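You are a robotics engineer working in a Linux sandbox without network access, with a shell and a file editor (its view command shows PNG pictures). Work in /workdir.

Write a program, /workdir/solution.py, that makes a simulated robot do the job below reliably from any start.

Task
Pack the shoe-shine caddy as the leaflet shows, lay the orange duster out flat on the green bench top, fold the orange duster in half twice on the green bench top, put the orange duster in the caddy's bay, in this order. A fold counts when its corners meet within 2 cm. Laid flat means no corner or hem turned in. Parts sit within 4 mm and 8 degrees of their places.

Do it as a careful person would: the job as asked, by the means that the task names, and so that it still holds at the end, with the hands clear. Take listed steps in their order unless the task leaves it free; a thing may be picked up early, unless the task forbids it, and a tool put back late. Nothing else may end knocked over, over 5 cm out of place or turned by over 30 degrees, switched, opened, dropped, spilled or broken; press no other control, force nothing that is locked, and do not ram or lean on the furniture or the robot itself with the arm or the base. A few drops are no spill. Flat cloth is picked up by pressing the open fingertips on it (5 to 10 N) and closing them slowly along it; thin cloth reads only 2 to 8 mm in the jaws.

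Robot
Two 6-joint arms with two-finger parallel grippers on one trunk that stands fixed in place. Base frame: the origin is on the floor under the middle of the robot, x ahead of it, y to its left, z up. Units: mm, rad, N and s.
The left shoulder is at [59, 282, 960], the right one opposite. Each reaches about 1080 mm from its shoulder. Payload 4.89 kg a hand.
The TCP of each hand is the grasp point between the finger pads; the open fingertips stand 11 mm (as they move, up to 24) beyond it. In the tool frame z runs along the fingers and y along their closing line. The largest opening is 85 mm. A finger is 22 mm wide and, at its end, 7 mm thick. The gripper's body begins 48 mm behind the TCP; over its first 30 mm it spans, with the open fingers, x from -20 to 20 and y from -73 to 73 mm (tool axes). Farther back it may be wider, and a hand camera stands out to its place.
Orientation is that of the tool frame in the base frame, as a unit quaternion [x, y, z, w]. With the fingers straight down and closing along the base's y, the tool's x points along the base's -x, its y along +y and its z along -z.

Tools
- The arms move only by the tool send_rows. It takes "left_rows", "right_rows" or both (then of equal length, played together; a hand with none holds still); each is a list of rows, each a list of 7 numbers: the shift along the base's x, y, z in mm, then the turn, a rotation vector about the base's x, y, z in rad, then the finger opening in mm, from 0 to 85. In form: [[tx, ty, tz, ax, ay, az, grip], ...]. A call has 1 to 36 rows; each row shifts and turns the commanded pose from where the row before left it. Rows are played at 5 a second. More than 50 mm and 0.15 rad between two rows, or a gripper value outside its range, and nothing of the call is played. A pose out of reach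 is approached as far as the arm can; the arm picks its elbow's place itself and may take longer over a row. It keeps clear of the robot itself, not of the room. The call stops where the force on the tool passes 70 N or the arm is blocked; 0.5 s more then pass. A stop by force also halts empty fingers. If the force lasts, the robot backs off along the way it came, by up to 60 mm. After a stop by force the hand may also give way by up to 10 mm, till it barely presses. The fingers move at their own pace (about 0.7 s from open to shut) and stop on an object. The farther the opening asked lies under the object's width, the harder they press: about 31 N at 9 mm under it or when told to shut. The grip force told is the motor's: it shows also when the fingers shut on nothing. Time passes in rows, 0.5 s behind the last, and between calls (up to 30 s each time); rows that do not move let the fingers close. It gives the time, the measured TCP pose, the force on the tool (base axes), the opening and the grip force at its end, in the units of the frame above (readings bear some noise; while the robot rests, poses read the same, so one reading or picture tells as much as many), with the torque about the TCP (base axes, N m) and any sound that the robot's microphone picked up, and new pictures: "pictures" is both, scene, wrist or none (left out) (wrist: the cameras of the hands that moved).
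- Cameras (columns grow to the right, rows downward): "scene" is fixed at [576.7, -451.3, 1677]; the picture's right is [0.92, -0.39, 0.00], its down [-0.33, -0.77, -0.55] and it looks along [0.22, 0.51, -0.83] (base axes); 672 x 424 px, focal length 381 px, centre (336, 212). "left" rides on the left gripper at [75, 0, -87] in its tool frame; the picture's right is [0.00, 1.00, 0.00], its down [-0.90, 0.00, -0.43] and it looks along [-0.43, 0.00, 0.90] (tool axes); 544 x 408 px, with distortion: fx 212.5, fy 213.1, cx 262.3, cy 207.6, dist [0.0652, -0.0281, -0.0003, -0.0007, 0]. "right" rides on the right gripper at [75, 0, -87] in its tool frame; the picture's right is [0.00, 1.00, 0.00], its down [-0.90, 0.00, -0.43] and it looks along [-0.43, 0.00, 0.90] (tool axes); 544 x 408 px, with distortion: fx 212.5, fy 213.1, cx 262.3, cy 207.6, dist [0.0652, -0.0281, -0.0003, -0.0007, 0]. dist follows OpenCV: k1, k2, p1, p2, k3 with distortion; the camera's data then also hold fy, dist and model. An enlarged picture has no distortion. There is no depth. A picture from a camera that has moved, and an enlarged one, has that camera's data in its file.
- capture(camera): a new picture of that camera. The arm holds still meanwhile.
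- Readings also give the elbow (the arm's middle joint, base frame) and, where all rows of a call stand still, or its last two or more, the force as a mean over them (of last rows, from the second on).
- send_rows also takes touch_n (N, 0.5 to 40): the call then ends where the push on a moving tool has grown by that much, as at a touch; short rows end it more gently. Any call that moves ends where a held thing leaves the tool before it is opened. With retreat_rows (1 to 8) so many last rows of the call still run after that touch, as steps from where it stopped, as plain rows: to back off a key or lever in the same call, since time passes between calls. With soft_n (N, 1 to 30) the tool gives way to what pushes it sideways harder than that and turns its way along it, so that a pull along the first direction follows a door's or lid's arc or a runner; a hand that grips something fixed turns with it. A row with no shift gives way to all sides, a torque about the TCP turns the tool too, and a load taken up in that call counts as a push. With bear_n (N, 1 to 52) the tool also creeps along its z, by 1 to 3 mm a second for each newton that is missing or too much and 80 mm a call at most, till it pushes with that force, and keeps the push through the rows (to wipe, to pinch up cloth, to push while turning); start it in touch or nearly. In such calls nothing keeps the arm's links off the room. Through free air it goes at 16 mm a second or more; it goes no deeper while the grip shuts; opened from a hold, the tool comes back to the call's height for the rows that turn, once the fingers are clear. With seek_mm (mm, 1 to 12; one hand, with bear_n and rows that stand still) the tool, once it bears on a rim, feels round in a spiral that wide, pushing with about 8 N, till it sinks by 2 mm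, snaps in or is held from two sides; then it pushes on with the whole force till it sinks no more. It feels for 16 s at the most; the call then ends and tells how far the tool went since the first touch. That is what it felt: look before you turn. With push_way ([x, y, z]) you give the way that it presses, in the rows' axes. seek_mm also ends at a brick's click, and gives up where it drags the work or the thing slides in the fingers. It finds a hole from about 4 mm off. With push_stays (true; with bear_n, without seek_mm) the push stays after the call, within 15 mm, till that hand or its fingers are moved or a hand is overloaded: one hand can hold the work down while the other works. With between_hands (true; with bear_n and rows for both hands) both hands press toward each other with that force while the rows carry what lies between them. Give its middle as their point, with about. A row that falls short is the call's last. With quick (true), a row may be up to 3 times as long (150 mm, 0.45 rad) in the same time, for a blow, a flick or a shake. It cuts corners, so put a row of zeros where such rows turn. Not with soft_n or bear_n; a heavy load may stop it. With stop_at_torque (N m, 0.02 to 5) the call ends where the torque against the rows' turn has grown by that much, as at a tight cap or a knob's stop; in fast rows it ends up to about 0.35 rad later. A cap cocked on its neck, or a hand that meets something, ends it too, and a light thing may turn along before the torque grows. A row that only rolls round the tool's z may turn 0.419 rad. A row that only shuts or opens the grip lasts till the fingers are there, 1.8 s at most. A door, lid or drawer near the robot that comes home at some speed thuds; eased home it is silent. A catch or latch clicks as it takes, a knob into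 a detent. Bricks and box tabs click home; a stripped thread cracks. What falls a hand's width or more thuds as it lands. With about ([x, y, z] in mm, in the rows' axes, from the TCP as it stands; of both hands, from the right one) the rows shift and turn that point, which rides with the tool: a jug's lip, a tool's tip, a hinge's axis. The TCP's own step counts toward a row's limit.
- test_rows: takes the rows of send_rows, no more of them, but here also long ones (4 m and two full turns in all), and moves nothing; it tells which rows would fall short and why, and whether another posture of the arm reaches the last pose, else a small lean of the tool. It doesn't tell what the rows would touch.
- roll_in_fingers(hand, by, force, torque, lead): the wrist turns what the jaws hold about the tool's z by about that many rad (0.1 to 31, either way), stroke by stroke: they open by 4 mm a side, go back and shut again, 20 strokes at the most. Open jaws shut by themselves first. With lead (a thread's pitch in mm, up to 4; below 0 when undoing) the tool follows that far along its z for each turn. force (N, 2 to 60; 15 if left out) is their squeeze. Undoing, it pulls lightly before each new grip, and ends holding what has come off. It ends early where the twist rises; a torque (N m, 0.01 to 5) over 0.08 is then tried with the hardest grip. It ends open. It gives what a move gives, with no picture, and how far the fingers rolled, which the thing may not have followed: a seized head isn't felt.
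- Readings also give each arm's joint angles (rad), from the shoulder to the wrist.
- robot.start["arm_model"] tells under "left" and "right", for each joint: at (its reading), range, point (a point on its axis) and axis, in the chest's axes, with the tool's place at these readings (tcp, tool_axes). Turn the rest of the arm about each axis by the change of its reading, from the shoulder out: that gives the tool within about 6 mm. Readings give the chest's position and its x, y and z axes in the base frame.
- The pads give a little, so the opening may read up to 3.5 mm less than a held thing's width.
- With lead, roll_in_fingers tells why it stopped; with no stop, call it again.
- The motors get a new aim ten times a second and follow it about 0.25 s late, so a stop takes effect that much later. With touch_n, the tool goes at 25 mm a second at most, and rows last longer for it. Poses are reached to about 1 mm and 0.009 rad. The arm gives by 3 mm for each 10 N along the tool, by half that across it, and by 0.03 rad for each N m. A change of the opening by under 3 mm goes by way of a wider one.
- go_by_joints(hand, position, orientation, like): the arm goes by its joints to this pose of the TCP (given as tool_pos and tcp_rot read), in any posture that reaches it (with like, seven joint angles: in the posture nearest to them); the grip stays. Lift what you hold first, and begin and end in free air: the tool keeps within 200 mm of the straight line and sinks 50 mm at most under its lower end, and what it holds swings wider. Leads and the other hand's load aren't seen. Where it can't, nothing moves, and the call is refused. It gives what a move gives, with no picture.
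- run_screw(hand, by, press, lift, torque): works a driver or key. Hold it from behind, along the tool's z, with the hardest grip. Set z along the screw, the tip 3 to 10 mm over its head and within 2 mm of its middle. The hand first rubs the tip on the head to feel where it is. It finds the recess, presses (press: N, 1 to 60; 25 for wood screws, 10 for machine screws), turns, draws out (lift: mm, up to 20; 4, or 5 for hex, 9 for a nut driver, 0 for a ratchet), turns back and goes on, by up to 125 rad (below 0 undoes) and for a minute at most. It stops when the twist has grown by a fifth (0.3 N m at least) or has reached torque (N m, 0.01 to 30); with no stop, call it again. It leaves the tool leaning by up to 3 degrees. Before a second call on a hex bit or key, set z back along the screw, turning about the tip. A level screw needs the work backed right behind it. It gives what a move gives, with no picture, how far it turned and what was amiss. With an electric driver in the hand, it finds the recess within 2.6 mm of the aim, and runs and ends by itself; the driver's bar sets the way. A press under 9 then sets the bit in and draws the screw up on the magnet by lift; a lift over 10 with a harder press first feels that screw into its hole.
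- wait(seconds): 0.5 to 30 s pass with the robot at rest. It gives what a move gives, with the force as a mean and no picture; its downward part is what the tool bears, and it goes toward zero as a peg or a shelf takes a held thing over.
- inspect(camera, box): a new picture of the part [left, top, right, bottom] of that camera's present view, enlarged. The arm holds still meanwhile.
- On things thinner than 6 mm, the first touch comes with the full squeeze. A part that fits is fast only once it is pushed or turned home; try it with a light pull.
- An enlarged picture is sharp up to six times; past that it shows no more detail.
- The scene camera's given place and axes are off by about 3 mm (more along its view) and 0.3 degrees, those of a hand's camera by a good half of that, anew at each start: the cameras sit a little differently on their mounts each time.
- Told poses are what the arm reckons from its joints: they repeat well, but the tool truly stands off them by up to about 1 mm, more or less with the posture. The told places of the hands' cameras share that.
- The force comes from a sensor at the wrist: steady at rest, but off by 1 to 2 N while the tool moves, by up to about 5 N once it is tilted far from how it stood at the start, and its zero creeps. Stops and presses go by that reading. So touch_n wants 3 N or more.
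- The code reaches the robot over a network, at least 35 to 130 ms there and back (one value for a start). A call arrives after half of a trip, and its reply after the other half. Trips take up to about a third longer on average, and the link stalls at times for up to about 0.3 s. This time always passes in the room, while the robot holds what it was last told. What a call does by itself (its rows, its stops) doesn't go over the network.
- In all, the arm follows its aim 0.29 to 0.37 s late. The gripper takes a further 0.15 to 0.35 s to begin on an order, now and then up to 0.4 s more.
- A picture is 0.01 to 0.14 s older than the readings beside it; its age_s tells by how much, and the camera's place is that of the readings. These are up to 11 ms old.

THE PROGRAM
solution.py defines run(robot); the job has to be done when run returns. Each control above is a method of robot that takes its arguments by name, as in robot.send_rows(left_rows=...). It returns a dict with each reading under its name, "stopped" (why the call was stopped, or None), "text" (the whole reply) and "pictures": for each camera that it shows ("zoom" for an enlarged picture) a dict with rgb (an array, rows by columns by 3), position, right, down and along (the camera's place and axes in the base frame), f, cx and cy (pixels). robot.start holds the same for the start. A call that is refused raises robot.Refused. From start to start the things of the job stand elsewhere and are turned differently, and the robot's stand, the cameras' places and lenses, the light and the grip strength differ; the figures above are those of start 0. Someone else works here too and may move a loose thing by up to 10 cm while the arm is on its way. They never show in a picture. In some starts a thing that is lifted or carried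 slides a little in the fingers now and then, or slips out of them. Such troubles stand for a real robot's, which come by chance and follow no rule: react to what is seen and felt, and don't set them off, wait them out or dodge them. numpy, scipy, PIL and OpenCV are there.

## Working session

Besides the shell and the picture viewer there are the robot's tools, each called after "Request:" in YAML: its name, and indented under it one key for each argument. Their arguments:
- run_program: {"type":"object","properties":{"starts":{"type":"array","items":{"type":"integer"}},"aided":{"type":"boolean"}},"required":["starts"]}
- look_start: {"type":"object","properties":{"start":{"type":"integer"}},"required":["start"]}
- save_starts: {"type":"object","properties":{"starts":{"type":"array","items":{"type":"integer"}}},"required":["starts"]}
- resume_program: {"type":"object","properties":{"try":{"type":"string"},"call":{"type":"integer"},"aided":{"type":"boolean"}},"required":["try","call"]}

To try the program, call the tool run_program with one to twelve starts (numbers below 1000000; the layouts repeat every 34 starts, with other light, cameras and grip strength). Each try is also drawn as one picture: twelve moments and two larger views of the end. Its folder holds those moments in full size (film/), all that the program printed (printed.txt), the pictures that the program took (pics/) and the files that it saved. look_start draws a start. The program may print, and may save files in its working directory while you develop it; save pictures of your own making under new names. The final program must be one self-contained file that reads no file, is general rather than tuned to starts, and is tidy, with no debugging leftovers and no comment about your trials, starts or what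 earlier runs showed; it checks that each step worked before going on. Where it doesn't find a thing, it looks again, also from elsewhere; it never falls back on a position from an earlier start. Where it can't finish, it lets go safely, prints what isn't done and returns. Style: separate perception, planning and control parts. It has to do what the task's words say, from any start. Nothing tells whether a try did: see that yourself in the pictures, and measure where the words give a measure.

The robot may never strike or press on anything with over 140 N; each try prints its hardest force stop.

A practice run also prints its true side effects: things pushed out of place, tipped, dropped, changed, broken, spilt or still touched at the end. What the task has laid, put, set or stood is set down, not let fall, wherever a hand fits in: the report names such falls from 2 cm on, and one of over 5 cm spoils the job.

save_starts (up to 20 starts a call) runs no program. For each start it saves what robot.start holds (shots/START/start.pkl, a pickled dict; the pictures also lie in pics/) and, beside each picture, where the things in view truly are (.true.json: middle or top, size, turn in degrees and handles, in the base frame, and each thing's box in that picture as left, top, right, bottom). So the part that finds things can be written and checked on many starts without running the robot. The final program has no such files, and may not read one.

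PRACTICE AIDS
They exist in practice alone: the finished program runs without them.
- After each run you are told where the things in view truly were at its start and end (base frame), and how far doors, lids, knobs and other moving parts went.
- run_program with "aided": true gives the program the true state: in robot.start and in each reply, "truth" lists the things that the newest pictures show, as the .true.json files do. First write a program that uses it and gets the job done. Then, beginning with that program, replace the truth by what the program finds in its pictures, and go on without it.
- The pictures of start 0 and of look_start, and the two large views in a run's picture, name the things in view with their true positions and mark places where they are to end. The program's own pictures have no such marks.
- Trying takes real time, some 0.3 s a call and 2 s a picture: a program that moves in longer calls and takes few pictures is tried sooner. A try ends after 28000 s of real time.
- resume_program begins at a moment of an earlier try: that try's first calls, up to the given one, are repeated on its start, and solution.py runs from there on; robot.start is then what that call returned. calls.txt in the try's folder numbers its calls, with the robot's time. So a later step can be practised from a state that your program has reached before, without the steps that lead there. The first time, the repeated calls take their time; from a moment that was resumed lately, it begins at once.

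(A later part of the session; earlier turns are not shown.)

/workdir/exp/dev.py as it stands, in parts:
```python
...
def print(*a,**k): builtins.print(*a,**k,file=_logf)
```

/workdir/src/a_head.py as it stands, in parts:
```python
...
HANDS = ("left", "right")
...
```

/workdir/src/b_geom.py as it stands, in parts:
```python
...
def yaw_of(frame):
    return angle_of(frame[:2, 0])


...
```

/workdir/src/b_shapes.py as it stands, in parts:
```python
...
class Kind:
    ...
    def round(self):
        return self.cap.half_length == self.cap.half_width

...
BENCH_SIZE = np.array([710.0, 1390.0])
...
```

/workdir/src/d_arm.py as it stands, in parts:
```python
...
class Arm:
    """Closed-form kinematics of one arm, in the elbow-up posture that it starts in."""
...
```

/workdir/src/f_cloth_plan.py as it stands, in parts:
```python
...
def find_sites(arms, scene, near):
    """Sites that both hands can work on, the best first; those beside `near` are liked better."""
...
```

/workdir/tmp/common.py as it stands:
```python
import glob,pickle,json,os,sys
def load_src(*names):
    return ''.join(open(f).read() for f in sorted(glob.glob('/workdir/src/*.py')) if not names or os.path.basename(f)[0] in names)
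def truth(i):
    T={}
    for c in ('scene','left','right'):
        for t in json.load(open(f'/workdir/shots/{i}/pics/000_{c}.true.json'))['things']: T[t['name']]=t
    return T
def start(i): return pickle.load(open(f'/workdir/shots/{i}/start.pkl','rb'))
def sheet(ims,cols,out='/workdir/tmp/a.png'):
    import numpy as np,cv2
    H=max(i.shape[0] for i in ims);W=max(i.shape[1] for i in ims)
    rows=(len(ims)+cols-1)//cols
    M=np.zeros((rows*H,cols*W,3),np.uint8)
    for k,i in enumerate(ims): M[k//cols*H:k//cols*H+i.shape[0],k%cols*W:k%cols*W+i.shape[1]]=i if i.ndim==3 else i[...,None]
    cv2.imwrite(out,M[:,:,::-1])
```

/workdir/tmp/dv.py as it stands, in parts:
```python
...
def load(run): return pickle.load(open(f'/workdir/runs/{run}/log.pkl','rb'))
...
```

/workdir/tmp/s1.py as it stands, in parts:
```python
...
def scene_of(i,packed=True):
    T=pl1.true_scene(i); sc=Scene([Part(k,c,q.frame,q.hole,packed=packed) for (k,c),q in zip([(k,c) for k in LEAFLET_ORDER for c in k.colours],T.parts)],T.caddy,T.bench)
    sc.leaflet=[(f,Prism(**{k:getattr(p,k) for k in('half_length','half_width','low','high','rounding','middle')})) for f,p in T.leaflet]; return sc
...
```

View /workdir/tmp/a.png

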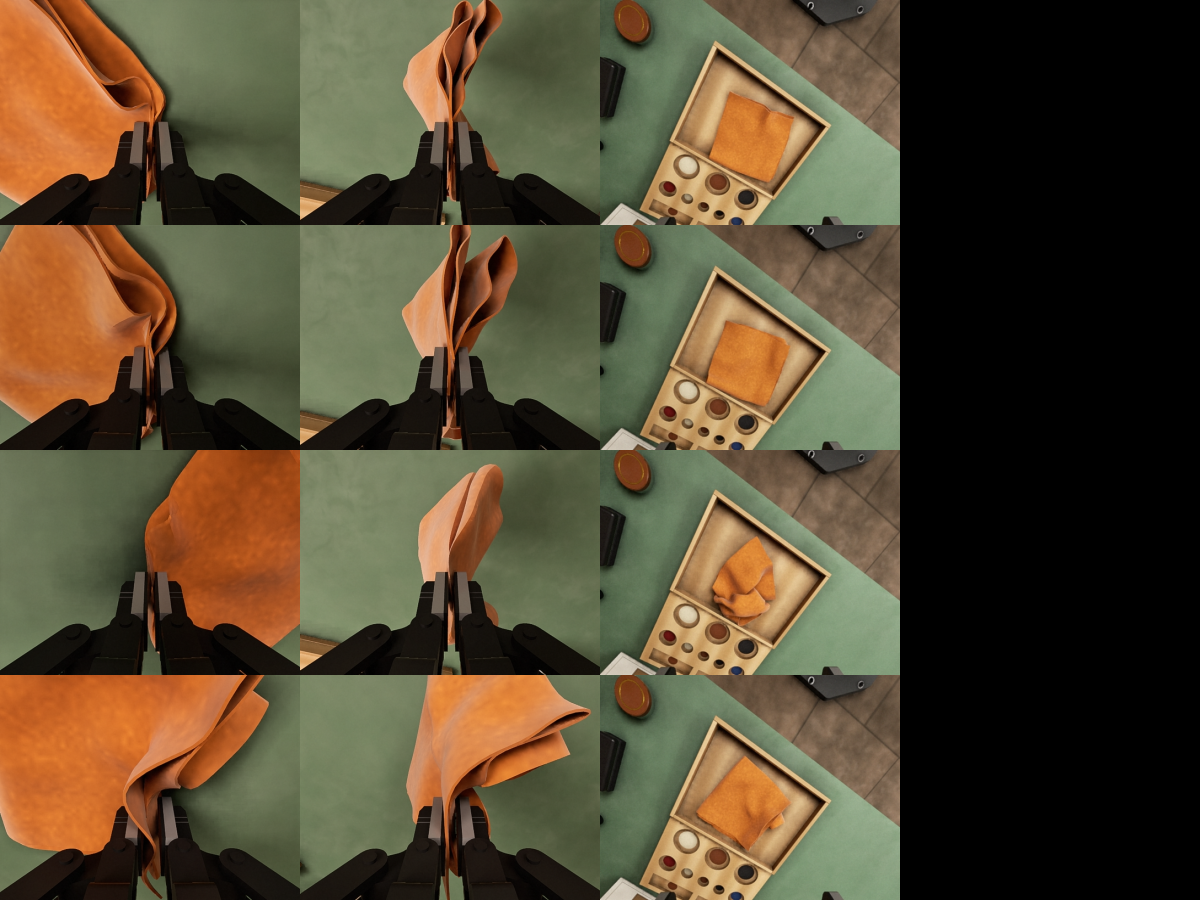

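```bash
cd /workdir; cat src/d_arm.py; sed -n 1,175p src/e_plan.py; python3 - <<'E'
import pickle
H=pickle.load(open('/workdir/runs/058_start2/hist.pkl','rb'))
for n,name,k,r in H[-5:]:
    print(n,name,r.get('left_tool_pos'),r.get('left_joint angles'))
print(H[-1][3]['text'][-900:]); print(H[-1][2])
E
```

```text
# ======================================================================================
# Planning: the arms' reach
# ======================================================================================

class Arm:
    """Closed-form kinematics of one arm, in the elbow-up posture that it starts in."""

    def __init__(self, start, hand):
        model = start["arm_model"][hand]
        points = np.array(model["point"]) + np.array(start["chest position"])
        axes = np.array(model["axis"], float)
        self.side = axes[0, 2]
        self.base = points[0]
        across = unit(axes[1]) * self.side

        def span(a, b):
            step = points[b] - points[a]
            return np.linalg.norm(step - (step @ across) * across)

        self.upper, self.fore, self.wrist_drop = span(1, 3), span(3, 4), 100.0
        self.offset = (points[5] - points[0]) @ across
        tool_z = np.array(model["tool_axes"])[2]
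        tcp = np.array(model["tcp"]) + np.array(start["chest position"])
        self.tool = (tcp - points[5]) @ tool_z
        self.limits = np.array(model["range"])[[0, 1, 3, 4, 5, 6]]

    @lru_cache(maxsize=16)
    def solve(self, pose):
        """Joint angles and joint places for a pose, or None where it is out of reach."""
        rot = pose.rot
        wrist = pose.pos - self.tool * rot[:, 2]
        level = (wrist - self.base)[:2] * [1, self.side]
        radius = np.linalg.norm(level)
        if radius < self.offset + 20:
            return None
        pan = angle_of(level) - np.arcsin(self.offset / radius)
        out = np.array([np.cos(pan), self.side * np.sin(pan), 0.0])
        across = np.array([-np.sin(pan), self.side * np.cos(pan), 0.0])
        pitch = np.arctan2(-rot[:, 2] @ out, -rot[2, 2])
        link = np.cos(pitch) * out - np.sin(pitch) * UP
        knuckle = wrist - self.wrist_drop * link
        ahead, height = (knuckle - self.base) @ out, knuckle[2] - self.base[2]
        reach = np.hypot(ahead, height)
        cosine = (reach ** 2 - self.upper ** 2 - self.fore ** 2) / (2 * self.upper * self.fore)
        if abs(cosine) > 1:
            return None
        elbow = np.arccos(cosine)
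        lift = np.arctan2(ahead, height) - np.arctan2(self.fore * np.sin(elbow),
                                                      self.upper + self.fore * cosine)
        roll = self.side * np.arctan2(np.cross(-link, rot[:, 0]) @ rot[:, 2], -link @ rot[:, 0])
        unleant = pan - self.side * pose.yaw
        joints = np.array([pan, lift, elbow, lift + elbow - pitch,
                           np.arccos(np.clip(rot[:, 2] @ across, -1, 1)),
                           unleant + wrap(roll - unleant)])
        bend = self.base + self.upper * (np.sin(lift) * out + np.cos(lift) * UP)
        places = [self.base + self.offset * across, bend + self.offset * across, bend,
                  knuckle - self.offset * across, knuckle, wrist]
        return joints, np.array(places)

    def reaches(self, pose):
        solved = self.solve(pose)
        if solved is None:
            return False
        spare = np.array([0.05, 0.05, 0.0, 0.05, 0.2, 0.05])
        joints = solved[0]
        within = (joints > self.limits[:, 0] + spare) & (joints < self.limits[:, 1] - spare)
        return bool(within.all() and 0.28 < joints[2] < self.limits[2, 1] - 0.12)

    def pose_from(self, reading, hand):
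        """The TCP's pose in a reading, its yaw counted the way the last joint is wound."""
        joints = reading[hand + "_joint angles"]
        rot = Rotation.from_quat(reading[hand + "_tcp_rot"]).as_matrix()
        return Pose.from_rot(reading[hand + "_tool_pos"], rot, self.side * (joints[0] - joints[6]))



# ======================================================================================
# Planning: clearance, looks, ways and grasps
# ======================================================================================

LINK_RADII = (66.0, 54.0, 56.0, 48.0)


def skin(piece, spacing):
    """Points over a prism's surface."""
    halves = (piece.half_length, piece.half_width)
    xs, ys, zs = [np.linspace(a, b, 2 + int((b - a) / spacing)) for a, b in
                  [(-half, half) for half in halves] + [(piece.low, piece.high)]]
    points = np.stack(np.meshgrid(xs, ys, zs), -1).reshape(-1, 3)
    outer = np.any(np.abs(points[:, :2]) >= halves, 1) | np.isin(points[:, 2], (piece.low, piece.high))
    points = points[outer]
    if piece.rounding == piece.half_length:
        radius = np.maximum(np.linalg.norm(points[:, :2], axis=1, keepdims=True), piece.rounding)
        points[:, :2] *= piece.rounding / radius
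    return points + at(piece.middle, 0)


@lru_cache
def hand_skin(width):
    fingers = finger_pieces(width)
    return np.vstack([skin(piece, 8) for piece in fingers[:4]]
                     + [skin(piece, 18) for piece in (*fingers[4:], *WRIST_PIECES)])


def gaps_to(arm, pose, width, obstacles, load=None):
    """The gap, up to 40 mm, between each obstacle and the hand, its load or the arm.
    The arm's radii hold a margin already, so its gaps count threefold."""
    if not arm.reaches(pose):
        return np.full(len(obstacles), -np.inf)
    hand = hand_skin(round(width))
    hand = out_of(pose.frame, hand if load is None else np.vstack([hand, load]))
    joints = arm.solve(pose)[1][1:]
    points = np.vstack([hand, np.linspace(joints[:-1], joints[1:], 8).reshape(-1, 3)])
    radii = np.r_[np.zeros(len(hand)), np.tile(LINK_RADII, 8)]
    weights = np.where(radii > 0, 3.0, 1.0)
    gaps = np.full(len(obstacles), 40.0)
    for i, (frame, piece) in enumerate(obstacles):
        low = points[:, 2] - radii < frame[2, 3] + piece.high + 40
        if low.any():
            gaps[i] = ((piece.distance(into(frame, points[low])) - radii[low]) * weights[low]).min(initial=40.0)
    return gaps


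def clearance(arm, pose, width, obstacles, load=None):
    return gaps_to(arm, pose, width, obstacles, load).min()


def parked_pose(arm, scene):
    """Where a hand waits on its own side: drawn back, or stretched out to keep the elbow low."""
    poses = [Pose(at(arm.base[:2] + (ahead, inward * arm.side), z))
             for ahead, inward, z in ((330, -60, 1120), (400, 40, 1080), (780, -20, 990), (480, 190, 1020))]
    return next((pose for pose in poses if clearance(arm, pose, 85, scene.room() + scene.leaflet) > 30), poses[-1])


def arm_pieces(arm, pose):
    """An arm with its hand, as obstacles for the other one."""
    upright = pose.frame @ FINGERS_DOWN
    pieces = [(upright, piece) for piece in HAND_BULK]
    places = arm.solve(pose)[1]
    for a, b, radius in zip(places, places[1:], (LINK_RADII[0], *LINK_RADII)):
        tilt = unit(np.cross(UP, b - a)) * np.arccos(unit(b - a)[2])
        pieces.append((frame_at(a, turn=tilt), Prism.disc(radius, -radius / 2, np.linalg.norm(b - a) + radius / 2)))
    return pieces


def obstacles_for(arms, scene, hand, but=None, other_at=None):
    """All that a hand has to keep clear of while the other one is at a pose, or parked."""
    arm = arms[other(hand)]
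    return scene.things(but) + scene.room() + [TRUNK] + arm_pieces(arm, other_at or parked_pose(arm, scene))


def hover(arm, pose):
    """The pose from which the hand goes straight down to this one, or None."""
    return next((above for above in (pose.moved(rise * UP) for rise in (65, 45, 30)) if arm.reaches(above)), None)


def strain(arm, pose):
    """A cost for standing near the end of the arm's reach or of the wrist's roll."""
    joints = arm.solve(pose)[0]
    return 20 * max(0.6 - joints[2], 0) + 2 * max(abs(joints[5]) - 2.2, 0) + 10 * max(0.5 - np.sin(joints[4]), 0)


def wound(arm, pose):
    """The pose with its yaw counted so that the wrist's roll is within its range."""
    pan = angle_of(pose.pos - arm.base)
    return replace(pose, yaw=pan + wrap(pose.yaw - pan + 0.25 * arm.side) - 0.25 * arm.side)


def look_poses(arm, target, distance, obstacles, turn=0.0):
    """Poses from which the hand's camera sees a point, the steepest views first."""
    outward = unit((target - arm.base)[:2])
    for lean in sorted(np.arange(-0.6, 1.3, 0.06), key=abs):
        pose = Pose(np.zeros(3), angle_of(outward) + turn, lean * outward)
        pose = pose.moved(target - pose.rot @ (CAMERA_IN_TOOL + distance * unit((-0.06, 0, 1))))
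        if clearance(arm, pose, 85, obstacles) > 25 and strain(arm, pose) < 4:
            yield wound(arm, pose)


def stations(start, way):
    """Closely spaced poses along a way."""
    for a, b in zip([start, *way], way):
        count = 1 + int(max(np.linalg.norm(b.pos - a.pos) / 25, a.turn_to(b) / 0.15))
        yield from (a.toward(b, (i + 1) / count) for i in range(count))


def way_is_clear(arm, start, way, width, obstacles, load=None, margin=12.0):
    """Whether a way keeps the margin from each obstacle, or at least the gap that its ends have."""
    first, last = (gaps_to(arm, end, width, obstacles, load) for end in (start, way[-1]))
    needed = np.minimum(np.minimum(first, last) - 1, margin) if arm.reaches(start) else np.minimum(last - 1, 5)
    return all((gaps_to(arm, pose, width, obstacles, load) > needed).all() for pose in stations(start, way))


def hub_pose(arm, start, goal, inward=0.0):
    """A pose in free air between two others, half-way out from the shoulder."""
    middle = start.toward(goal, 0.5)
    out = turn2(inward * arm.side) @ unit((middle.pos - arm.base)[:2])
    return Pose(at(arm.base[:2] + 540 * out, 1050), middle.yaw)


def ways_between(arm, start, goal):
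    """Ways for the empty hand, the simple ones first."""
    highest = max(start.pos[2], goal.pos[2])
    if min(start.pos[2], goal.pos[2]) > BENCH_Z + 150:
        yield [goal]
    for z in (highest, highest + 60, highest + 160):
        yield [start.at_height(z), goal.at_height(z), goal]
    for inward, rise in itertools.product((0.0, 0.3), (80.0, 0.0)):
        for hubs in ([(start, goal)], [(start, start), (goal, goal)]):
            yield [start.moved(rise * UP), *(hub_pose(arm, *ends, inward) for ends in hubs),
                   goal.moved(rise * UP), goal]
    chance = np.random.default_rng(0)
    for _ in range(300):
        poses = [start.toward(goal, share) for share in np.sort(chance.random(chance.integers(1, 3)))]
        yield [Pose(at(pose.pos[:2] + chance.normal(0, 130, 2), chance.uniform(900, 1120)),
                    pose.yaw + chance.normal(0, 0.3), pose.lean * chance.random()) for pose in poses] + [goal]


def plan_way(arm, start, goal, width, obstacles):
    """Poses that lead the empty hand to the goal; the simplest clear way, or None."""
    return next((way for way in ways_between(arm, start, goal)
                 if way_is_clear(arm, start, way, width, obstacles, margin=20)), None)


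def plan_carry(arm, start, goal, width, obstacles, load):
    """Poses that carry a load to the goal, keeping it upright and no higher than needed; or None."""
    def level(z, pull):
        leans = [turn2(-pose.yaw) @ pose.lean for pose in (start, goal)]
        for share in np.linspace(0, 1, 5 + int(abs(goal.yaw - start.yaw) / 0.3)):
            pose = start.toward(goal, share)
            xy = pose.pos[:2] + pull * np.sin(np.pi * share) * unit((arm.base - pose.pos)[:2])
            pose = Pose(at(xy, z), pose.yaw, turn2(pose.yaw) @ (leans[0] + share * (leans[1] - leans[0])))
            if 0 < share < 1 or arm.reaches(pose):
                yield pose

    lowest = max(start.pos[2], goal.pos[2])
    for rise, pull in itertools.product((0, 20, 45, 90), (0, 80, -80, 180)):
        way = [*level(lowest + rise, pull), goal]
        if way_is_clear(arm, start, way, width, obstacles, load):
            return way
    return None


@dataclass(frozen=True)
class Grasp:
    """How a hand holds an upright part: the jaws close level, the fingers lean along them by pitch."""
    hand: str
    kind: Kind
    pitch: float
    grip: float
15 send_rows [646.5, 46.6, 875.1] [0.372, 0.606, 0.0, 1.475, 2.072, 1.567, 1.157]
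16 send_rows [389.8, 479.9, 1119.8] [-0.593, -0.45, 0.0, 1.972, 1.524, 1.567, -0.592]
17 send_rows [390.2, 480.1, 1119.6] [-0.593, -0.449, 0.0, 1.972, 1.524, 1.567, -0.592]
18 inspect None None
19 send_rows [632.5, 81.5, 906.3] [0.33, 0.506, 0.0, 1.55, 2.049, 1.569, 1.042]
[632.5, 81.5, 906.3]
left_tcp_rot: [-0.349, 0.937, 0.001, -0.003]
left_force: [-0.5, -0.1, 0.1]
left_ft_torque: [0.03, -0.08, -0.01]
left_gripper_width: 8.8
left_gripper_force: 0.1
left_joint angles: [0.33, 0.506, 0.0, 1.55, 2.049, 1.569, 1.042]
left_elbow: [253.2, 347.0, 1331.7]
left hand out of reach, approached as far as the arm can: row 14 (row 14: the arm would meet the other arm; short by 46.0 mm and 0.07 rad)
right_tool_pos: [708.9, -5.5, 1072.0]
right_tcp_rot: [-0.276, 0.961, -0.001, -0.003]
right_force: [-0.4, -0.3, -0.3]
right_ft_torque: [0.02, -0.06, -0.01]
right_gripper_width: 84.8
right_gripper_force: 0.1
right_joint angles: [0.394, 0.684, 0.0, 0.822, 1.499, 1.571, -0.168]
right_elbow: [305.0, -310.9, 1289.0]
left joints allow a turn about the tool's z of: [4.014, -1.92]
chest position: [0.0, -0.0, 960.0]
chest axes: [[1.0, -0.0001, 0.0], [0.0001, 1.0, 0.0], [0.0, 0.0, 1.0]]
{'left_rows': [[0.0, 0.0, 0.0, 0.0, 0.0, 0.0, 8.0], [25.8259, -33.534, -9.9429, 0.0001, 0.0007, 0.0558, 8.0], [25.8259, -33.534, -9.9429, 0.0001, 0.0007, 0.0558, 8.0], [25.8259, -33.534, -9.9429, 0.0001, 0.0006, 0.0558, 8.0], [25.8259, -33.534, -9.9429, 0.0002, 0.0006, 0.0558, 8.0], [25.8259, -33.534, -9.9429, 0.0002, 0.0006, 0.0558, 8.0], [25.8259, -33.534, -9.9429, 0.0002, 0.0006, 0.0558, 8.0], [25.8259, -33.534, -9.9429, 0.0003, 0.0006, 0.0558, 8.0], [12.5865, -33.1271, -29.15, 0.0002, 0.0015, 0.0652, 8.0], [12.5865, -33.1271, -29.15, 0.0003, 0.0015, 0.0652, 8.0], [12.5865, -33.1271, -29.15, 0.0003, 0.0015, 0.0652,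 8.0], [12.5865, -33.1271, -29.15, 0.0004, 0.0015, 0.0652, 8.0], [12.5865, -33.1271, -29.15, 0.0005, 0.0015, 0.0652, 8.0], [12.5865, -33.1271, -29.15, 0.0006, 0.0014, 0.0652, 8.0], [0.0, 0.0, 0.0, 0.0, 0.0, 0.0, 8.0], [0.0, 0.0, 0.0, 0.0, 0.0, 0.0, 8.0]]}
```

```bash
cd /workdir; cat tmp/top.py; ls runs | tr '\n' ' '; python3 tmp/top.py 8 200 024_start1:1:9 024_start4:1:9 024_start5:1:9 024_start6:1:9 024_start12:1:9 024_start2:1:9 024_start3:1:9 024_start0:1:9
```

```text
from common import *
exec(load_src('a','b'))
# top.py cols w run:slice ... rectified top views of the duster (x up, y left), true corners marked
cols,w=int(sys.argv[1]),int(sys.argv[2]); ims=[]
for r in sys.argv[3:]:
    r,_,sl=r.partition(':'); d=f'/workdir/runs/{r}'
    L={n:p for n,c,p,t in pickle.load(open(d+'/log.pkl','rb')) if c=='zoom'}
    S=eval(f"pickle.load(open(d+'/seen.pkl','rb'))[{sl or ':'}]")
    for n,o,t,m in S:
        v=View(L[n]); c=(o.min(0)+o.max(0))/2; R=210 if np.ptp(o,axis=0).max()>230 else 125; g=Grid(c-R,c+R,2*R/w); im=v.sample(v.rgb,g.points(742)[:w,:w])[::-1,::-1].copy()
        for i,k in enumerate(t['own_corners']):
            y,x=w-1-g.cell(k[:2]); cv2.circle(im,(int(x),int(y)),2,(0,0,255),-1); cv2.putText(im,f'{i}:{k[2]-741:.0f}',(int(x)-8,int(y)-5),0,.35,(255,255,255))
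        cv2.putText(im,f"{r[9:]}/{n} {t['lies_open']}",(2,12),0,.45,(255,255,0)); ims.append(im)
sheet(ims,cols)
002_start1 004_start4 005_start4 006_start4 007_start4 008_start10 008_start14 008_start5 009_start10 009_start112 009_start146 009_start180 009_start214 009_start248 009_start44 009_start78 010_start10 010_start112 010_start146 010_start180 010_start214 010_start248 010_start44 010_start78 011_start4 012_start4 013_start0 013_start1 013_start11 013_start4 014_start0 014_start4 015_start0 016_start0 016_start6 017_start0 017_start1 017_start11 017_start17 017_start2 017_start4 017_start6 017_start8 018_start0 018_start1 018_start11 018_start13 018_start2 018_start3 018_start4 018_start5 018_start6 018_start7 018_start8 018_start9 019_start44 020_start44 021_start44 022_start1 022_start12 022_start2 022_start3 022_start4 022_start5 022_start6 022_start7 023_start1 023_start12 023_start2 023_start3 023_start4 023_start5 023_start6 023_start7 024_start1 024_start12 024_start2 024_start3 024_start4 024_start5 024_start6 024_start7 025_start3 026_start2 027_start2 028_start2 029_start2 030_start2 031_start2 032_start2 033_start2 034_start2 035_start2 036_start2 037_start2 038_start2 039_start2 040_start2 041_start2 042_start2 043_start2 044_start2 045_start2 046_start2 047_start2 048_start2 049_start2 050_start2 051_start2 052_start2 053_start2 054_start2 055_start2 056_start2 057_start2 058_start2 059_start2 060_start2 061_start2 Traceback (most recent call last):
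  File "/workdir/tmp/top.py", line 7, in <module>
    L={n:p for n,c,p,t in pickle.load(open(d+'/log.pkl','rb')) if c=='zoom'}
                                      ~~~~^^^^^^^^^^^^^^^^^^^
FileNotFoundError: [Errno 2] No such file or directory: '/workdir/runs/024_start0/log.pkl'
```

View /workdir/tmp/a.png

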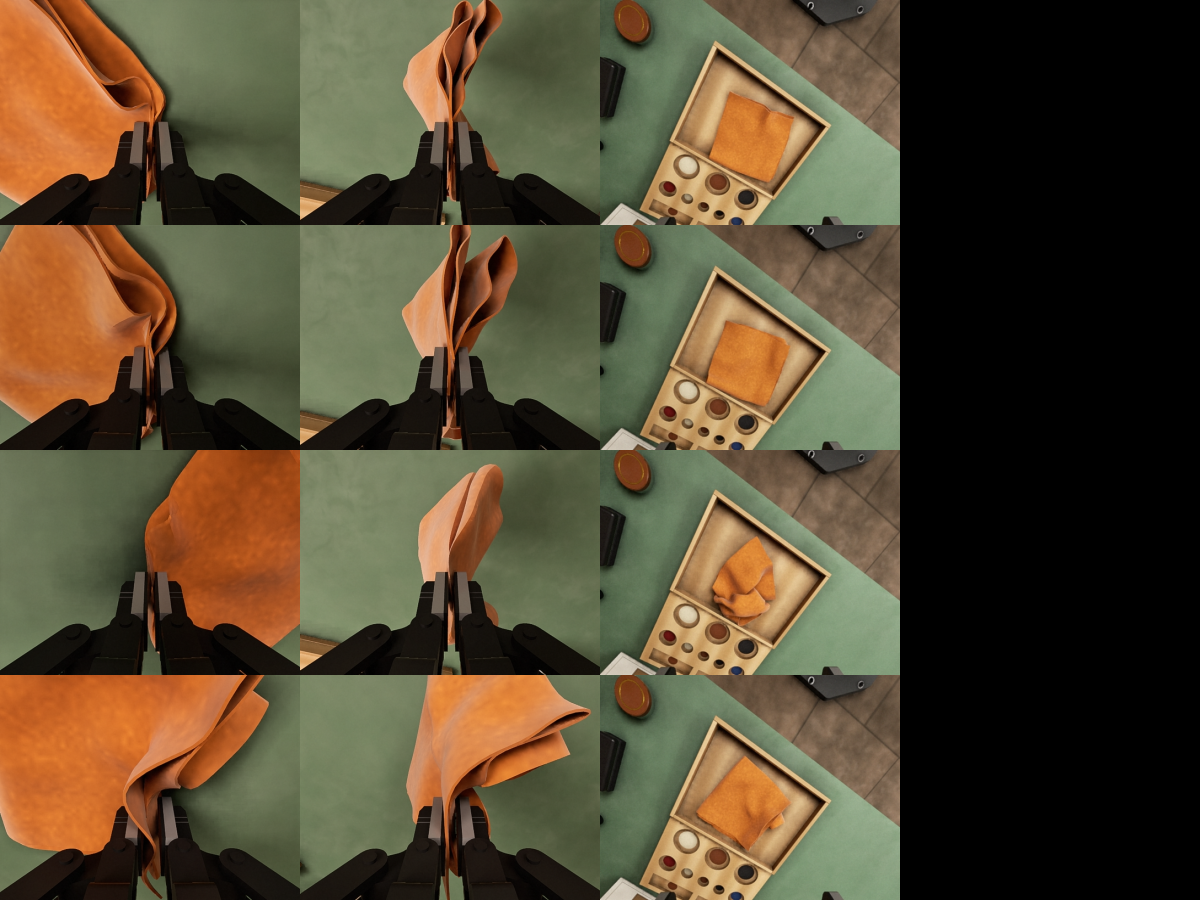

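```bash
cd /workdir; python3 tmp/top.py 7 230 024_start1:-7: 024_start4:-7: 024_start5:-7: 024_start6:-7: 024_start12:-7: 024_start7:-7: ; grep -v "^  " runs/024_start4/dev.txt | cut -c1-150 | head -60
```

```text
[FoldStyle(opening=36, outside=0, force=7, short=5, low=16, pitch=0.0, sweep=35), FoldStyle(opening=46, outside=6, force=9, short=8, low=20, pitch=0.0
[22 40] seen share 0.30/0.3 top 795    0:0.7 3:0.4 -:0.4 -:0.2 -:0.1
[22 40] site [582. 364.] -0.25
[31 65] pinched l:0 r:- w2.3 g23 lean0.0 w6.5 g7 lean0.0
[42 96] seen share 0.42/0.41 top 782    0:0.3 3:0.2 3:0.1 2:0.1
[50 118] pinched l:0 r:3 w4.0 g30 lean0.0 w2.3 g26 lean0.1
[59 144] seen share 0.81/0.77 top 770 [277 227 231 220 322 353]   1:0.7 -:0.4 -:0.3 0:0.2 0:0.1
[68 170] pinched l:1 r:- w12.1 g24 lean0.0 w5.9 g8 lean0.0
[85 206] seen share 0.85/0.82 top 758 [276 200 270 237 346 352]   -:0.9 0:0.8 -:0.6 3:0.1
[94 232] pinched l:- r:- w2.9 g13 lean0.0 w7.2 g11 lean0.0
[105 261] seen share 0.82/0.79 top 761 [268 217 252 234 341 347]   -:0.7 0:0.6 -:0.4 3:0.2
[113 284] pinched l:0 r:3 w8.5 g26 lean0.0 w8.5 g7 lean0.0
[122 310] seen share 0.95/0.92 top 755 [275 245 277 245 362 376]   2:0.8 0:0.6 1:0.5 3:0.1 3:0.1
[129 330] pinched l:1 r:2 w3.2 g32 lean0.0 w2.9 g26 lean0.0
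[140 357] seen share 0.91/0.88 top 758 [277 243 262 234 353 367]   -:0.8 0:0.8 1:0.3 3:0.1 3:0.1
[148 378] pinched l:0 r:3 w2.0 g21 lean0.0 w2.3 g32 lean0.0
[159 405] seen share 0.94/0.91 top 756 [269 238 272 254 354 377]   0:0.7 1:0.6 2:0.5 3:0.2
[167 426] pinched l:1 r:2 w3.2 g28 lean0.0 w3.2 g25 lean0.0
[180 455] seen share 0.89/0.86 top 759 [276 224 269 238 341 372]   0:0.8 1:0.4 2:0.4 3:0.1
GAVE UP the duster does not lie flat
real 725.1195187568665
```

View /workdir/tmp/a.png

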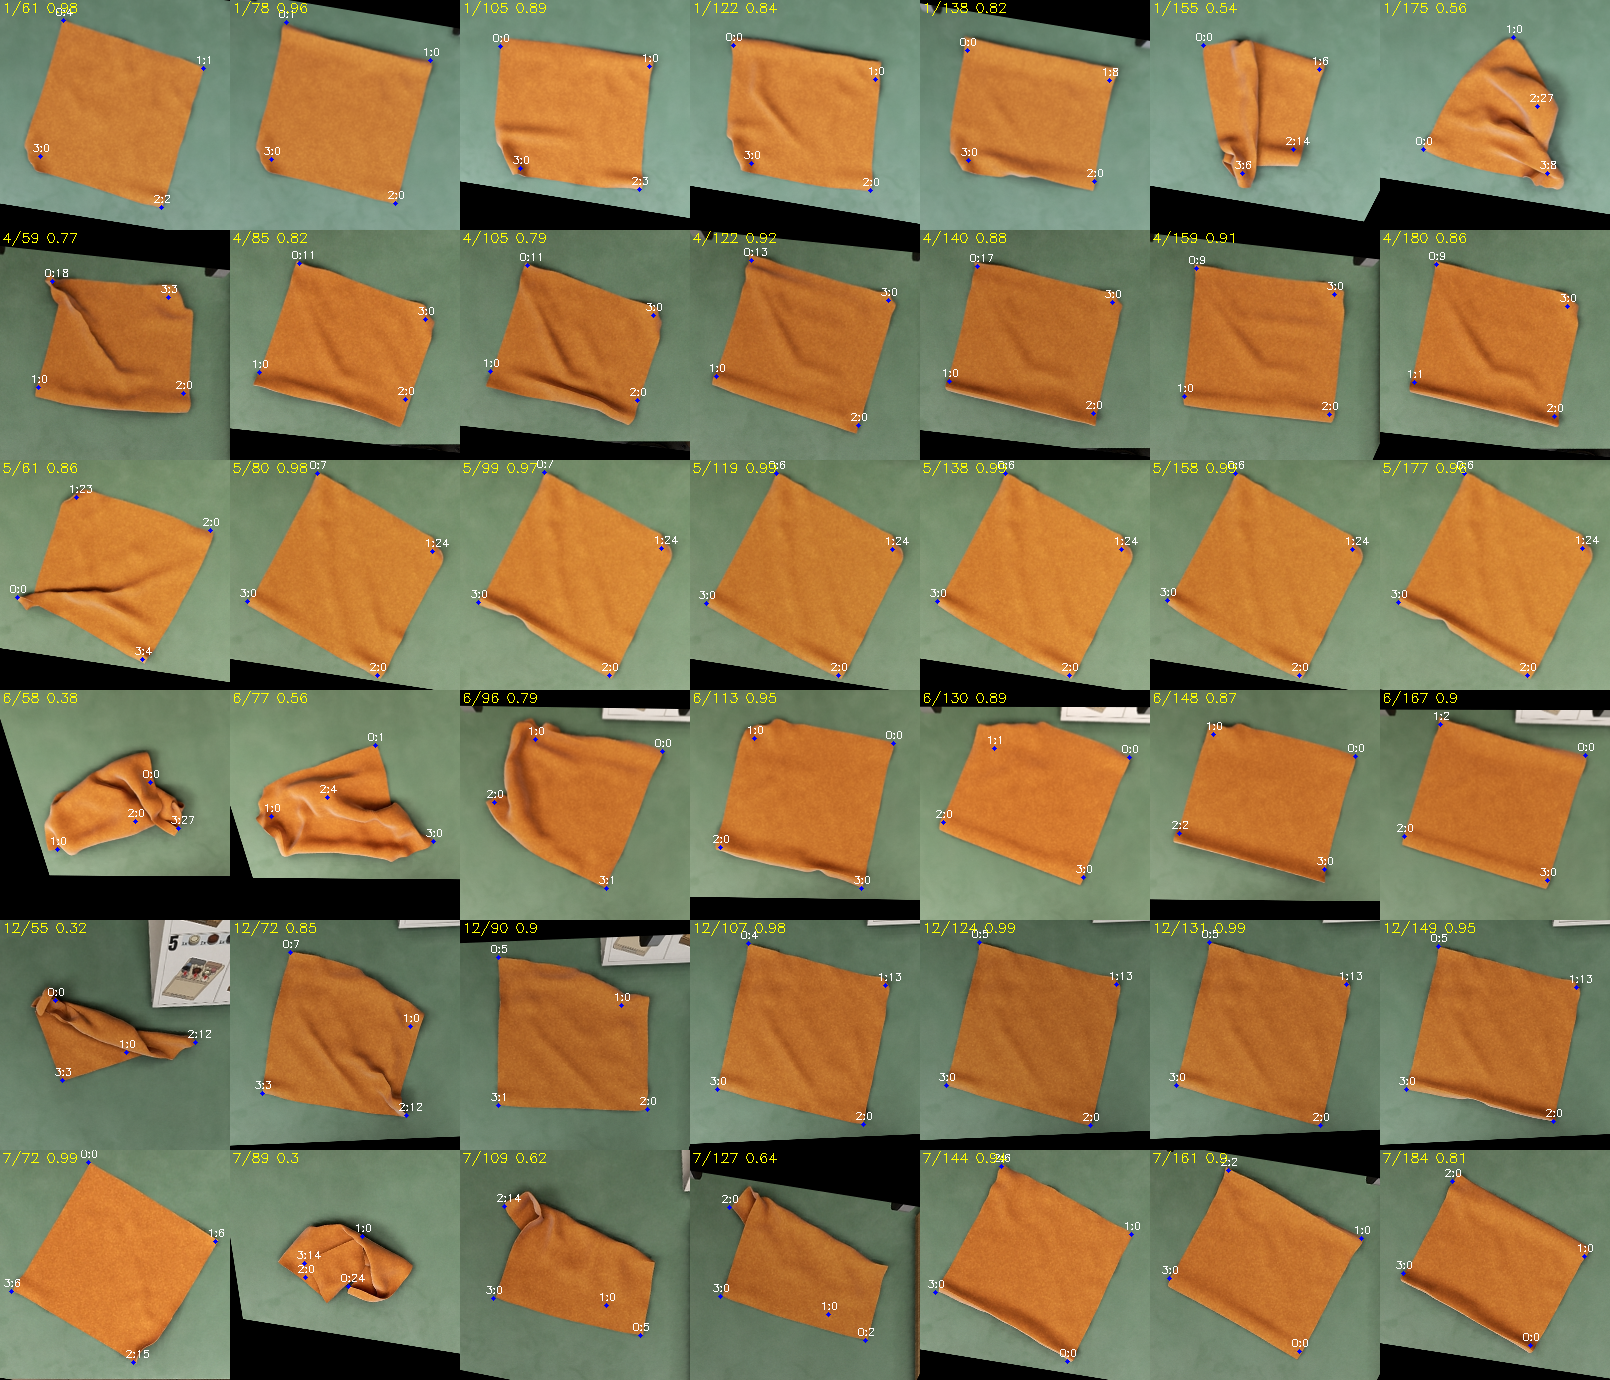

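```bash
cd /workdir; cat tmp/s1.py; cat tmp/common.py; sed -n 1,120p src/c2_things.py
```

```text
from common import *
import time,pl1
exec(load_src())
np.set_printoptions(precision=2,suppress=True,linewidth=200)
def scene_of(i,packed=True):
    T=pl1.true_scene(i); sc=Scene([Part(k,c,q.frame,q.hole,packed=packed) for (k,c),q in zip([(k,c) for k in LEAFLET_ORDER for c in k.colours],T.parts)],T.caddy,T.bench)
    sc.leaflet=[(f,Prism(**{k:getattr(p,k) for k in('half_length','half_width','low','high','rounding','middle')})) for f,p in T.leaflet]; return sc
def rect(c,yaw,a,b):
    r=Prism(a/2,b/2,0,0).rim(0)[:,:2]; r=np.linspace(r,np.roll(r,-1,0),200,endpoint=False).transpose(1,0,2).reshape(-1,2); return Duster(c+r@turn2(yaw).T,True)
if __name__=='__main__':
  for i in map(int,sys.argv[1:]):
    sc=scene_of(i); s=start(i); arms={h:Arm(s,h) for h in HANDS}; t0=time.time()
    d={**truth(i),**truth(i+34)}['orange duster']; site=next(find_sites(arms,sc,np.array(d['centre'][:2])),None); t1=time.time()
    out=f"{i} {(sc.bench+BENCH_SIZE/2).astype(int)} site {site.middle-sc.caddy[:2,3]} {site.yaw}"
    h=plan_fold(arms,sc,rect(site.middle,site.yaw,270,270),0)
    if h:
        w=h.pinches['left'].inward; out+=f" f1 way {w} cost {h.cost:.1f}"; c=site.middle+w*67
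        h=plan_fold(arms,sc,rect(c,angle_of(w),138,270),1)
    if h:
        (hand,p),=h.pinches.items(); out+=f" f2 {hand} {p.inward} {h.cost:.1f}"; c=c+p.inward*67
        h=plan_stow(arms,sc,rect(c,angle_of(w),138,138),-p.inward)
    if h: out+=f" stow {list(h.grips)} {h.cost:.1f}"
    print(out,f'{t1-t0:.0f}s {time.time()-t1:.0f}s',flush=True)
import glob,pickle,json,os,sys
def load_src(*names):
    return ''.join(open(f).read() for f in sorted(glob.glob('/workdir/src/*.py')) if not names or os.path.basename(f)[0] in names)
def truth(i):
    T={}
    for c in ('scene','left','right'):
        for t in json.load(open(f'/workdir/shots/{i}/pics/000_{c}.true.json'))['things']: T[t['name']]=t
    return T
def start(i): return pickle.load(open(f'/workdir/shots/{i}/start.pkl','rb'))
def sheet(ims,cols,out='/workdir/tmp/a.png'):
    import numpy as np,cv2
    H=max(i.shape[0] for i in ims);W=max(i.shape[1] for i in ims)
    rows=(len(ims)+cols-1)//cols
    M=np.zeros((rows*H,cols*W,3),np.uint8)
    for k,i in enumerate(ims): M[k//cols*H:k//cols*H+i.shape[0],k%cols*W:k%cols*W+i.shape[1]]=i if i.ndim==3 else i[...,None]
    cv2.imwrite(out,M[:,:,::-1])


# ======================================================================================
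# Perception: the bench, the caddy, the leaflet and the parts
# ======================================================================================

@dataclass(eq=False)
class Part:
    kind: Kind
    colour: str
    frame: np.ndarray = None  # None while it is not known where the part is
    hole: tuple = None
    relayed: bool = False
    packed: bool = False

    @property
    def name(self):
        return f"{self.colour} {self.kind.name}"


@dataclass
class Scene:
    """What is known of the things on the bench."""
    parts: list
    caddy: np.ndarray = None
    bench: np.ndarray = None  # its front right corner
    leaflet: list = field(default_factory=list)

    @property
    def loose(self):
        return [part for part in self.parts if not part.packed]

    @property
    def missing(self):
        return {part for part in self.loose if part.frame is None}

    def on_bench(self, xy, margin=0.0):
        return np.all((xy > self.bench + margin) & (xy < self.bench + BENCH_SIZE - margin), -1)

    def seat(self, part):
        """The frame of a part that sits in its hole."""
        return self.caddy @ frame_at(at(part.hole, CADDY_FLOOR), np.pi / 2)

    def things(self, but=None):
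        """What stands on the bench, as frames with prisms."""
        things = list(self.leaflet)
        if self.caddy is not None:
            things += [(self.caddy, piece) for piece in (HOLE_BLOCK, BAY, *BAY_WALLS)]
        for part in self.parts:
            frame = self.seat(part) if part.packed else part.frame
            if part is not but and frame is not None:
                things += [(frame, piece) for piece in part.kind.bulk]
        return things

    def room(self):
        """The bench, the walls and the shelf; till the bench is found, as near as they can be."""
        if self.bench is None:
            return [(frame_at(BENCH_Z * UP), BENCH_TOP), (frame_at((FAR, -495, BENCH_Z)), WALL_SHELF)]
        return [(frame_at(at(self.bench, BENCH_Z)), piece) for piece in (BENCH_TOP, WALL_SHELF, *WALLS)]


def largest_patch(mask):
    labels, count = ndimage.label(mask)
    return labels == 1 + np.bincount(labels.ravel())[1:].argmax() if count else mask


def green_area(sights, grid):
    """The part of the bench that the sights show, with all that stands on it."""
    maps = [colour_map([sight], grid.points(BENCH_Z), "green") for sight in sights]
    green = largest_patch(ndimage.binary_opening(np.fmax.reduce(maps) > 0.6, iterations=2))
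    area = np.zeros(grid.shape, np.uint8)
    if green.any():
        cv2.fillConvexPoly(area, cv2.convexHull(np.argwhere(green)[:, ::-1].astype(np.int32)), 1)
    return area > 0


def find_bench(sights):
    """The bench's front right corner."""
    grid = Grid((100, -1000), (1500, 1100), 4.0)
    cells = np.argwhere(green_area(sights, grid))
    return grid.place(np.percentile(cells, 0.3, axis=0)) if len(cells) else None


def find_caddy(sight):
    """The caddy's frame and the share of its outlines that the sight bears out, or None."""
    grid = Grid((100, -800), (1400, 900), 5.0)
    wood = colour_map([sight], grid.points(BENCH_Z + CADDY_TOP), "wood")
    whole = Prism(185, 120, 0, 0)
    score, xy, yaw = search_shape(wood, grid, whole, np.arange(0, np.pi, np.pi / 36), green_area([sight], grid))
    if score < 0.3:
        return None
    fits = [fit_caddy([sight], frame_at(at(xy, BENCH_Z), wrap(yaw + turn)), (12.0, 8.0, 5.0, 3.0))
            for turn in (0, np.pi)]
    return max(fits, key=lambda fit: fit[1])


def read_dots(sights, scene):
    """Give each part the hole whose floor bears its colour."""
    patch = np.stack(np.indices((5, 5)), -1) * 2.0 - 4.0
    for kind in LEAFLET_ORDER:
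        parts = [part for part in scene.parts if part.kind is kind]
        floors = [out_of(scene.caddy, np.dstack([patch + hole, np.full((5, 5), CADDY_FLOOR)]))
                  for hole in kind.holes]
        votes = [[sum(np.nansum(colour_map([sight], floor, part.colour)) for sight in sights)
                  for floor in floors] for part in parts]
        for i, j in zip(*optimize.linear_sum_assignment(votes, maximize=True)):
            parts[i].hole = kind.holes[j]


def find_leaflet(sight, scene):
    """The leaflet and its stand as obstacles, from the line along which it meets the bench."""
    grid = Grid(scene.bench + 10, scene.bench + BENCH_SIZE - 10, 3.0)
    white = largest_patch(ndimage.binary_opening(colour_map([sight], grid.points(BENCH_Z), "cream") > 0.5))
    columns = np.flatnonzero(white.any(0))
    if len(columns) * grid.step < 200:
        return []
    front = grid.place(np.c_[white.argmax(0)[columns], columns])
    foot = max((front[np.abs((front - a) @ left_of(unit(b - a))) < 4]
                for a, b in itertools.combinations(front[::8], 2)), key=len)
    _, way, _ = fit_line(foot)
```

```bash
cd /workdir; cat src/b_shapes.py; cat exp/c1.py; cat mk.sh
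```

```text
# ======================================================================================
# Known shapes and colours
# ======================================================================================

# Brightness, red over green and blue over green: logarithms, counted from the bench's.
COLOURS = {
    "green": (0.0, 0.0, 0.0), "wood": (0.42, 0.32, -0.08), "cream": (0.65, 0.23, 0.15),
    "black": (-1.15, 0.27, 0.17), "brown": (-0.45, 0.82, -0.38), "red": (-0.55, 1.35, 0.14),
    "blue": (-0.45, -0.12, 0.70), "orange": (-0.05, 0.98, -0.72),
}
# Upright sides are lit by the green bench.
DAUBER_SIDES = {"black": (-1.8, 0.03, 0.0), "brown": (-1.07, 0.7, -0.45), "cream": (0.25, 0.24, 0.0)}


@dataclass(frozen=True)
class Kind:
    """A kind of part. Its frame is in the middle of its foot; the last piece is its top."""
    name: str
    colours: tuple
    size: tuple
    pieces: tuple
    grips: tuple  # heights over the foot that the fingertips may reach down to
    holes: tuple  # in the caddy's frame

    @property
    def cap(self):
        return self.pieces[-1]

    @property
    def round(self):
        return self.cap.half_length == self.cap.half_width

    @property
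    def foot(self):
        length, width = np.array(self.size) / 2
        return Prism(length, width, 0.0, self.cap.high, width * self.round)

    @property
    def bulk(self):
        """Prisms that enclose the part, each from the foot up."""
        if self is not DAUBER:
            return [replace(self.foot, high=self.cap.high + 1)]
        return [replace(self.foot, high=self.cap.low + 1), Prism.disc(self.cap.rounding + 0.6, 0, self.cap.high + 1)]

    def width_at(self, grip):
        return 2 * max(piece.half_width for piece in self.bulk if piece.high > grip)


BRUSH = Kind("buffing brush", ("black", "brown"), (95, 30),
             (Prism(47.3, 15, 0, 17, 1.5), Prism(46.5, 14, 20, 35, 3.5)), (14, 19), ((157, 55), (157, -55)))
POT = Kind("cream pot", ("blue", "red"), (36, 36),
           (Prism.disc(16.5, 0.5, 10), Prism.disc(17.3, 10, 28), Prism.disc(17.7, 35, 46.5)), (22, 33),
           ((102, 86), (102, -86)))
DAUBER = Kind("dauber", ("black", "brown", "cream"), (24, 24),
              (Prism.disc(12, 0, 15), Prism.disc(12, 34, 39), Prism.disc(10.2, 40, 55.3)), (30, 42),
              ((102, 40), (102, 0), (102, -40)))
TIN = Kind("wax tin", ("black", "brown", "cream"), (52, 52),
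           (Prism.disc(25.5, 0, 15), Prism.disc(26, 16, 25.5)), (13,), ((35, 72), (35, 0), (35, -72)))
LEAFLET_ORDER = (BRUSH, POT, DAUBER, TIN)

# The caddy's frame is in the middle of its foot, x running from the bay to the holes.
CADDY_FLOOR, CADDY_TOP = 12.0, 22.0
HOLE_PLAY = 1.0
HOLE_BLOCK = Prism.box((-1, 185), (-120, 120), (0, CADDY_TOP))
BAY_BLOCK = Prism.box((-185, -1), (-120, 120), (0, 36))
BAY = Prism.box((-178, -8), (-113, 113), (0, CADDY_FLOOR))
BAY_WALLS = tuple(Prism.box(xs, ys, (0, 36)) for xs, ys in (
    ((-185, -178), (-120, 120)), ((-8, -1), (-120, 120)),
    ((-185, -1), (-120, -113)), ((-185, -1), (113, 120))))

# The room's frame is at the front right corner of the bench top.
FAR = 3000.0
BENCH_SIZE = np.array([710.0, 1390.0])
BENCH_TOP = Prism.box((-FAR, FAR), (-FAR, FAR), (-FAR, 0))
WALLS = (Prism.box((-FAR, FAR), (-FAR, -130), (0, FAR)), Prism.box((BENCH_SIZE[0], FAR), (-FAR, FAR), (0, FAR)))
WALL_SHELF = Prism.box((-FAR, -265), (-FAR, 12), (640, FAR))
LEAFLET_WIDTH, LEAFLET_SLOPE = 420.0, 0.48

DUSTER_SIDE = 270.0

FINGER_HALF = 11.0


def fingertip(width):
    """How far the fingertips stand beyond the TCP."""
    return float(np.interp(width, (0, 28, 40, 56, 70, 85), (24, 23.5, 22.3, 20, 16.5, 11)))


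def finger_pieces(width):
    """The fingers and the palm, in the tool frame."""
    tip, pad = fingertip(width), width / 2
    one_side = ((11, (pad, pad + 7), (tip - 37, tip)), (11, (pad, pad + 14), (tip - 38, tip - 7)),
                (14, (pad + 2, pad + 31), (tip - 57, tip - 38)), (19.5, (8, pad + 12), (-90, tip - 46)),
                (9, (pad + 12, max(pad + 29, 62)), (-92, tip - 57)))
    return [Prism.box((-half, half), side * np.array(ys), zs)
            for half, ys, zs in one_side for side in (-1, 1)] + [Prism.box((-18, 18), (-38, 38), (-100, -44))]


WRIST_PIECES = (Prism.disc(38, -230, -92), Prism.box((58, 98), (-15, 15), (-124, -78)),
                Prism.box((-58, -33), (-19, 19), (-129, -78)))
# The whole hand more roughly, with z running from the fingers to the wrist.
HAND_BULK = (Prism.box((-14, 14), (-42, 42), (-24, 15)), Prism.box((-20, 20), (-64, 64), (15, 92)),
             Prism.disc(42, 78, 230), Prism.box((-98, 58), (-19, 19), (78, 129)))
TRUNK = (np.eye(4), Prism.box((-200, 130), (-480, 480), (0, 960)))
CAMERA_IN_TOOL = np.array([75.0, 0.0, -87.0])
def run(robot):
    global SPY,PLACE
    SPY=R=Spy(robot); PLACE=place=Workplace(R); vary()
    try:
        place.get_bearings(); place.calibrate('right'); place.calibrate('left'); cloth(place)
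    except Trouble as e: print('GAVE UP',e)
    finally:
        pickle.dump(SEEN,open('seen.pkl','wb')); R.save(); print('real',time.time()-R.t0)
#!/bin/bash
# mk.sh exp/file... : build an experiment as solution.py
cd /workdir; cat src/[a-y]*.py exp/dev.py "$@" > solution.py; python3 tmp/lint.py solution.py && echo built
```

```bash
cd /workdir/tmp; cat > s2.py <<'E'
from s1 import *
for i in map(int,sys.argv[1:]):
    sc=scene_of(i); s=start(i); arms={h:Arm(s,h) for h in HANDS}; t0=time.time()
    d={**truth(i),**truth(i+34)}['orange duster']; site=next(find_sites(arms,sc,np.array(d['centre'][:2])),None)
    print(i,(sc.bench+BENCH_SIZE/2).astype(int),'duster',d['centre'][:2],'leaflet',sc.leaflet[0][0][:2,3],round(yaw_of(sc.leaflet[0][0]),2),site and (site.middle,site.yaw),f'{time.time()-t0:.0f}s',flush=True)
E
python3 s2.py 0 1 2 3 4 5 6 7 8 9 > s2a.txt & python3 s2.py 10 11 12 13 14 15 16 17 18 19 > s2b.txt; wait; cat s2a.txt s2b.txt
```

```text
0 [980 200] duster [845.0, 373.0] leaflet [1085.  140.] 0.0 (array([ 885., -260.]), 0.5) 1s
1 [630   0] duster [448.0, 146.0] leaflet [745.13 -86.02] 0.05 (array([560., 340.]), -0.25) 2s
2 [930 100] duster [789.0, 240.0] leaflet [1035.   40.] 0.0 (array([810., 365.]), -0.5) 1s
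3 [780  50] duster [575.0, 273.0] leaflet [885. -10.] 0.0 (array([635., 315.]), -0.25) 1s
4 [730 100] duster [626.0, 339.0] leaflet [830.37  50.63] 0.09 (array([585., 365.]), -0.25) 1s
5 [880  50] duster [729.0, 315.0] leaflet [985. -10.] 0.0 (array([760., 315.]), -0.5) 1s
6 [580 150] duster [396.0, 398.0] leaflet [702.01 159.68] -0.02 (array([485., 390.]), 0.0) 2s
7 [830  50] duster [666.0, 180.0] leaflet [935. -10.] 0.0 (array([710., 315.]), -0.5) 1s
8 [930 200] duster [687.0, 423.0] leaflet [1035.  140.] 0.0 None 3s
9 [630 100] duster [512.0, 252.0] leaflet [ 744.46 -101.67] 0.17 (array([535., 365.]), -0.25) 1s
10 [830 100] duster [632.0, 310.0] leaflet [935.  40.] 0.0 (array([710., 365.]), -0.5) 1s
11 [980   0] duster [775.0, 155.0] leaflet [1085.  -60.] 0.0 (array([860., 265.]), -0.5) 0s
12 [580 150] duster [384.0, 338.0] leaflet [677.06 130.65] 0.03 (array([ 560., -335.]), 0.25) 2s
13 [930 150] duster [786.0, 364.0] leaflet [1035.   90.] 0.0 (array([810., 415.]), -0.5) 1s
14 [880 100] duster [736.0, 262.0] leaflet [985.  40.] 0.0 (array([760., 365.]), -0.5) 1s
15 [930  50] duster [743.0, 287.0] leaflet [1035.  -10.] 0.0 (array([810., 315.]), -0.5) 1s
16 [780  50] duster [644.0, 205.0] leaflet [ 870.13 -143.02] 0.05 (array([635., 315.]), -0.25) 1s
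17 [780 150] duster [651.0, 388.0] leaflet [885.  90.] 0.0 (array([660., 415.]), -0.5) 1s
18 [930 100] duster [758.0, 338.0] leaflet [1035.   40.] 0.0 (array([810., 365.]), -0.5) 1s
19 [830 100] duster [702.0, 319.0] leaflet [935.  40.] 0.0 (array([710., 365.]), -0.5) 1s
```

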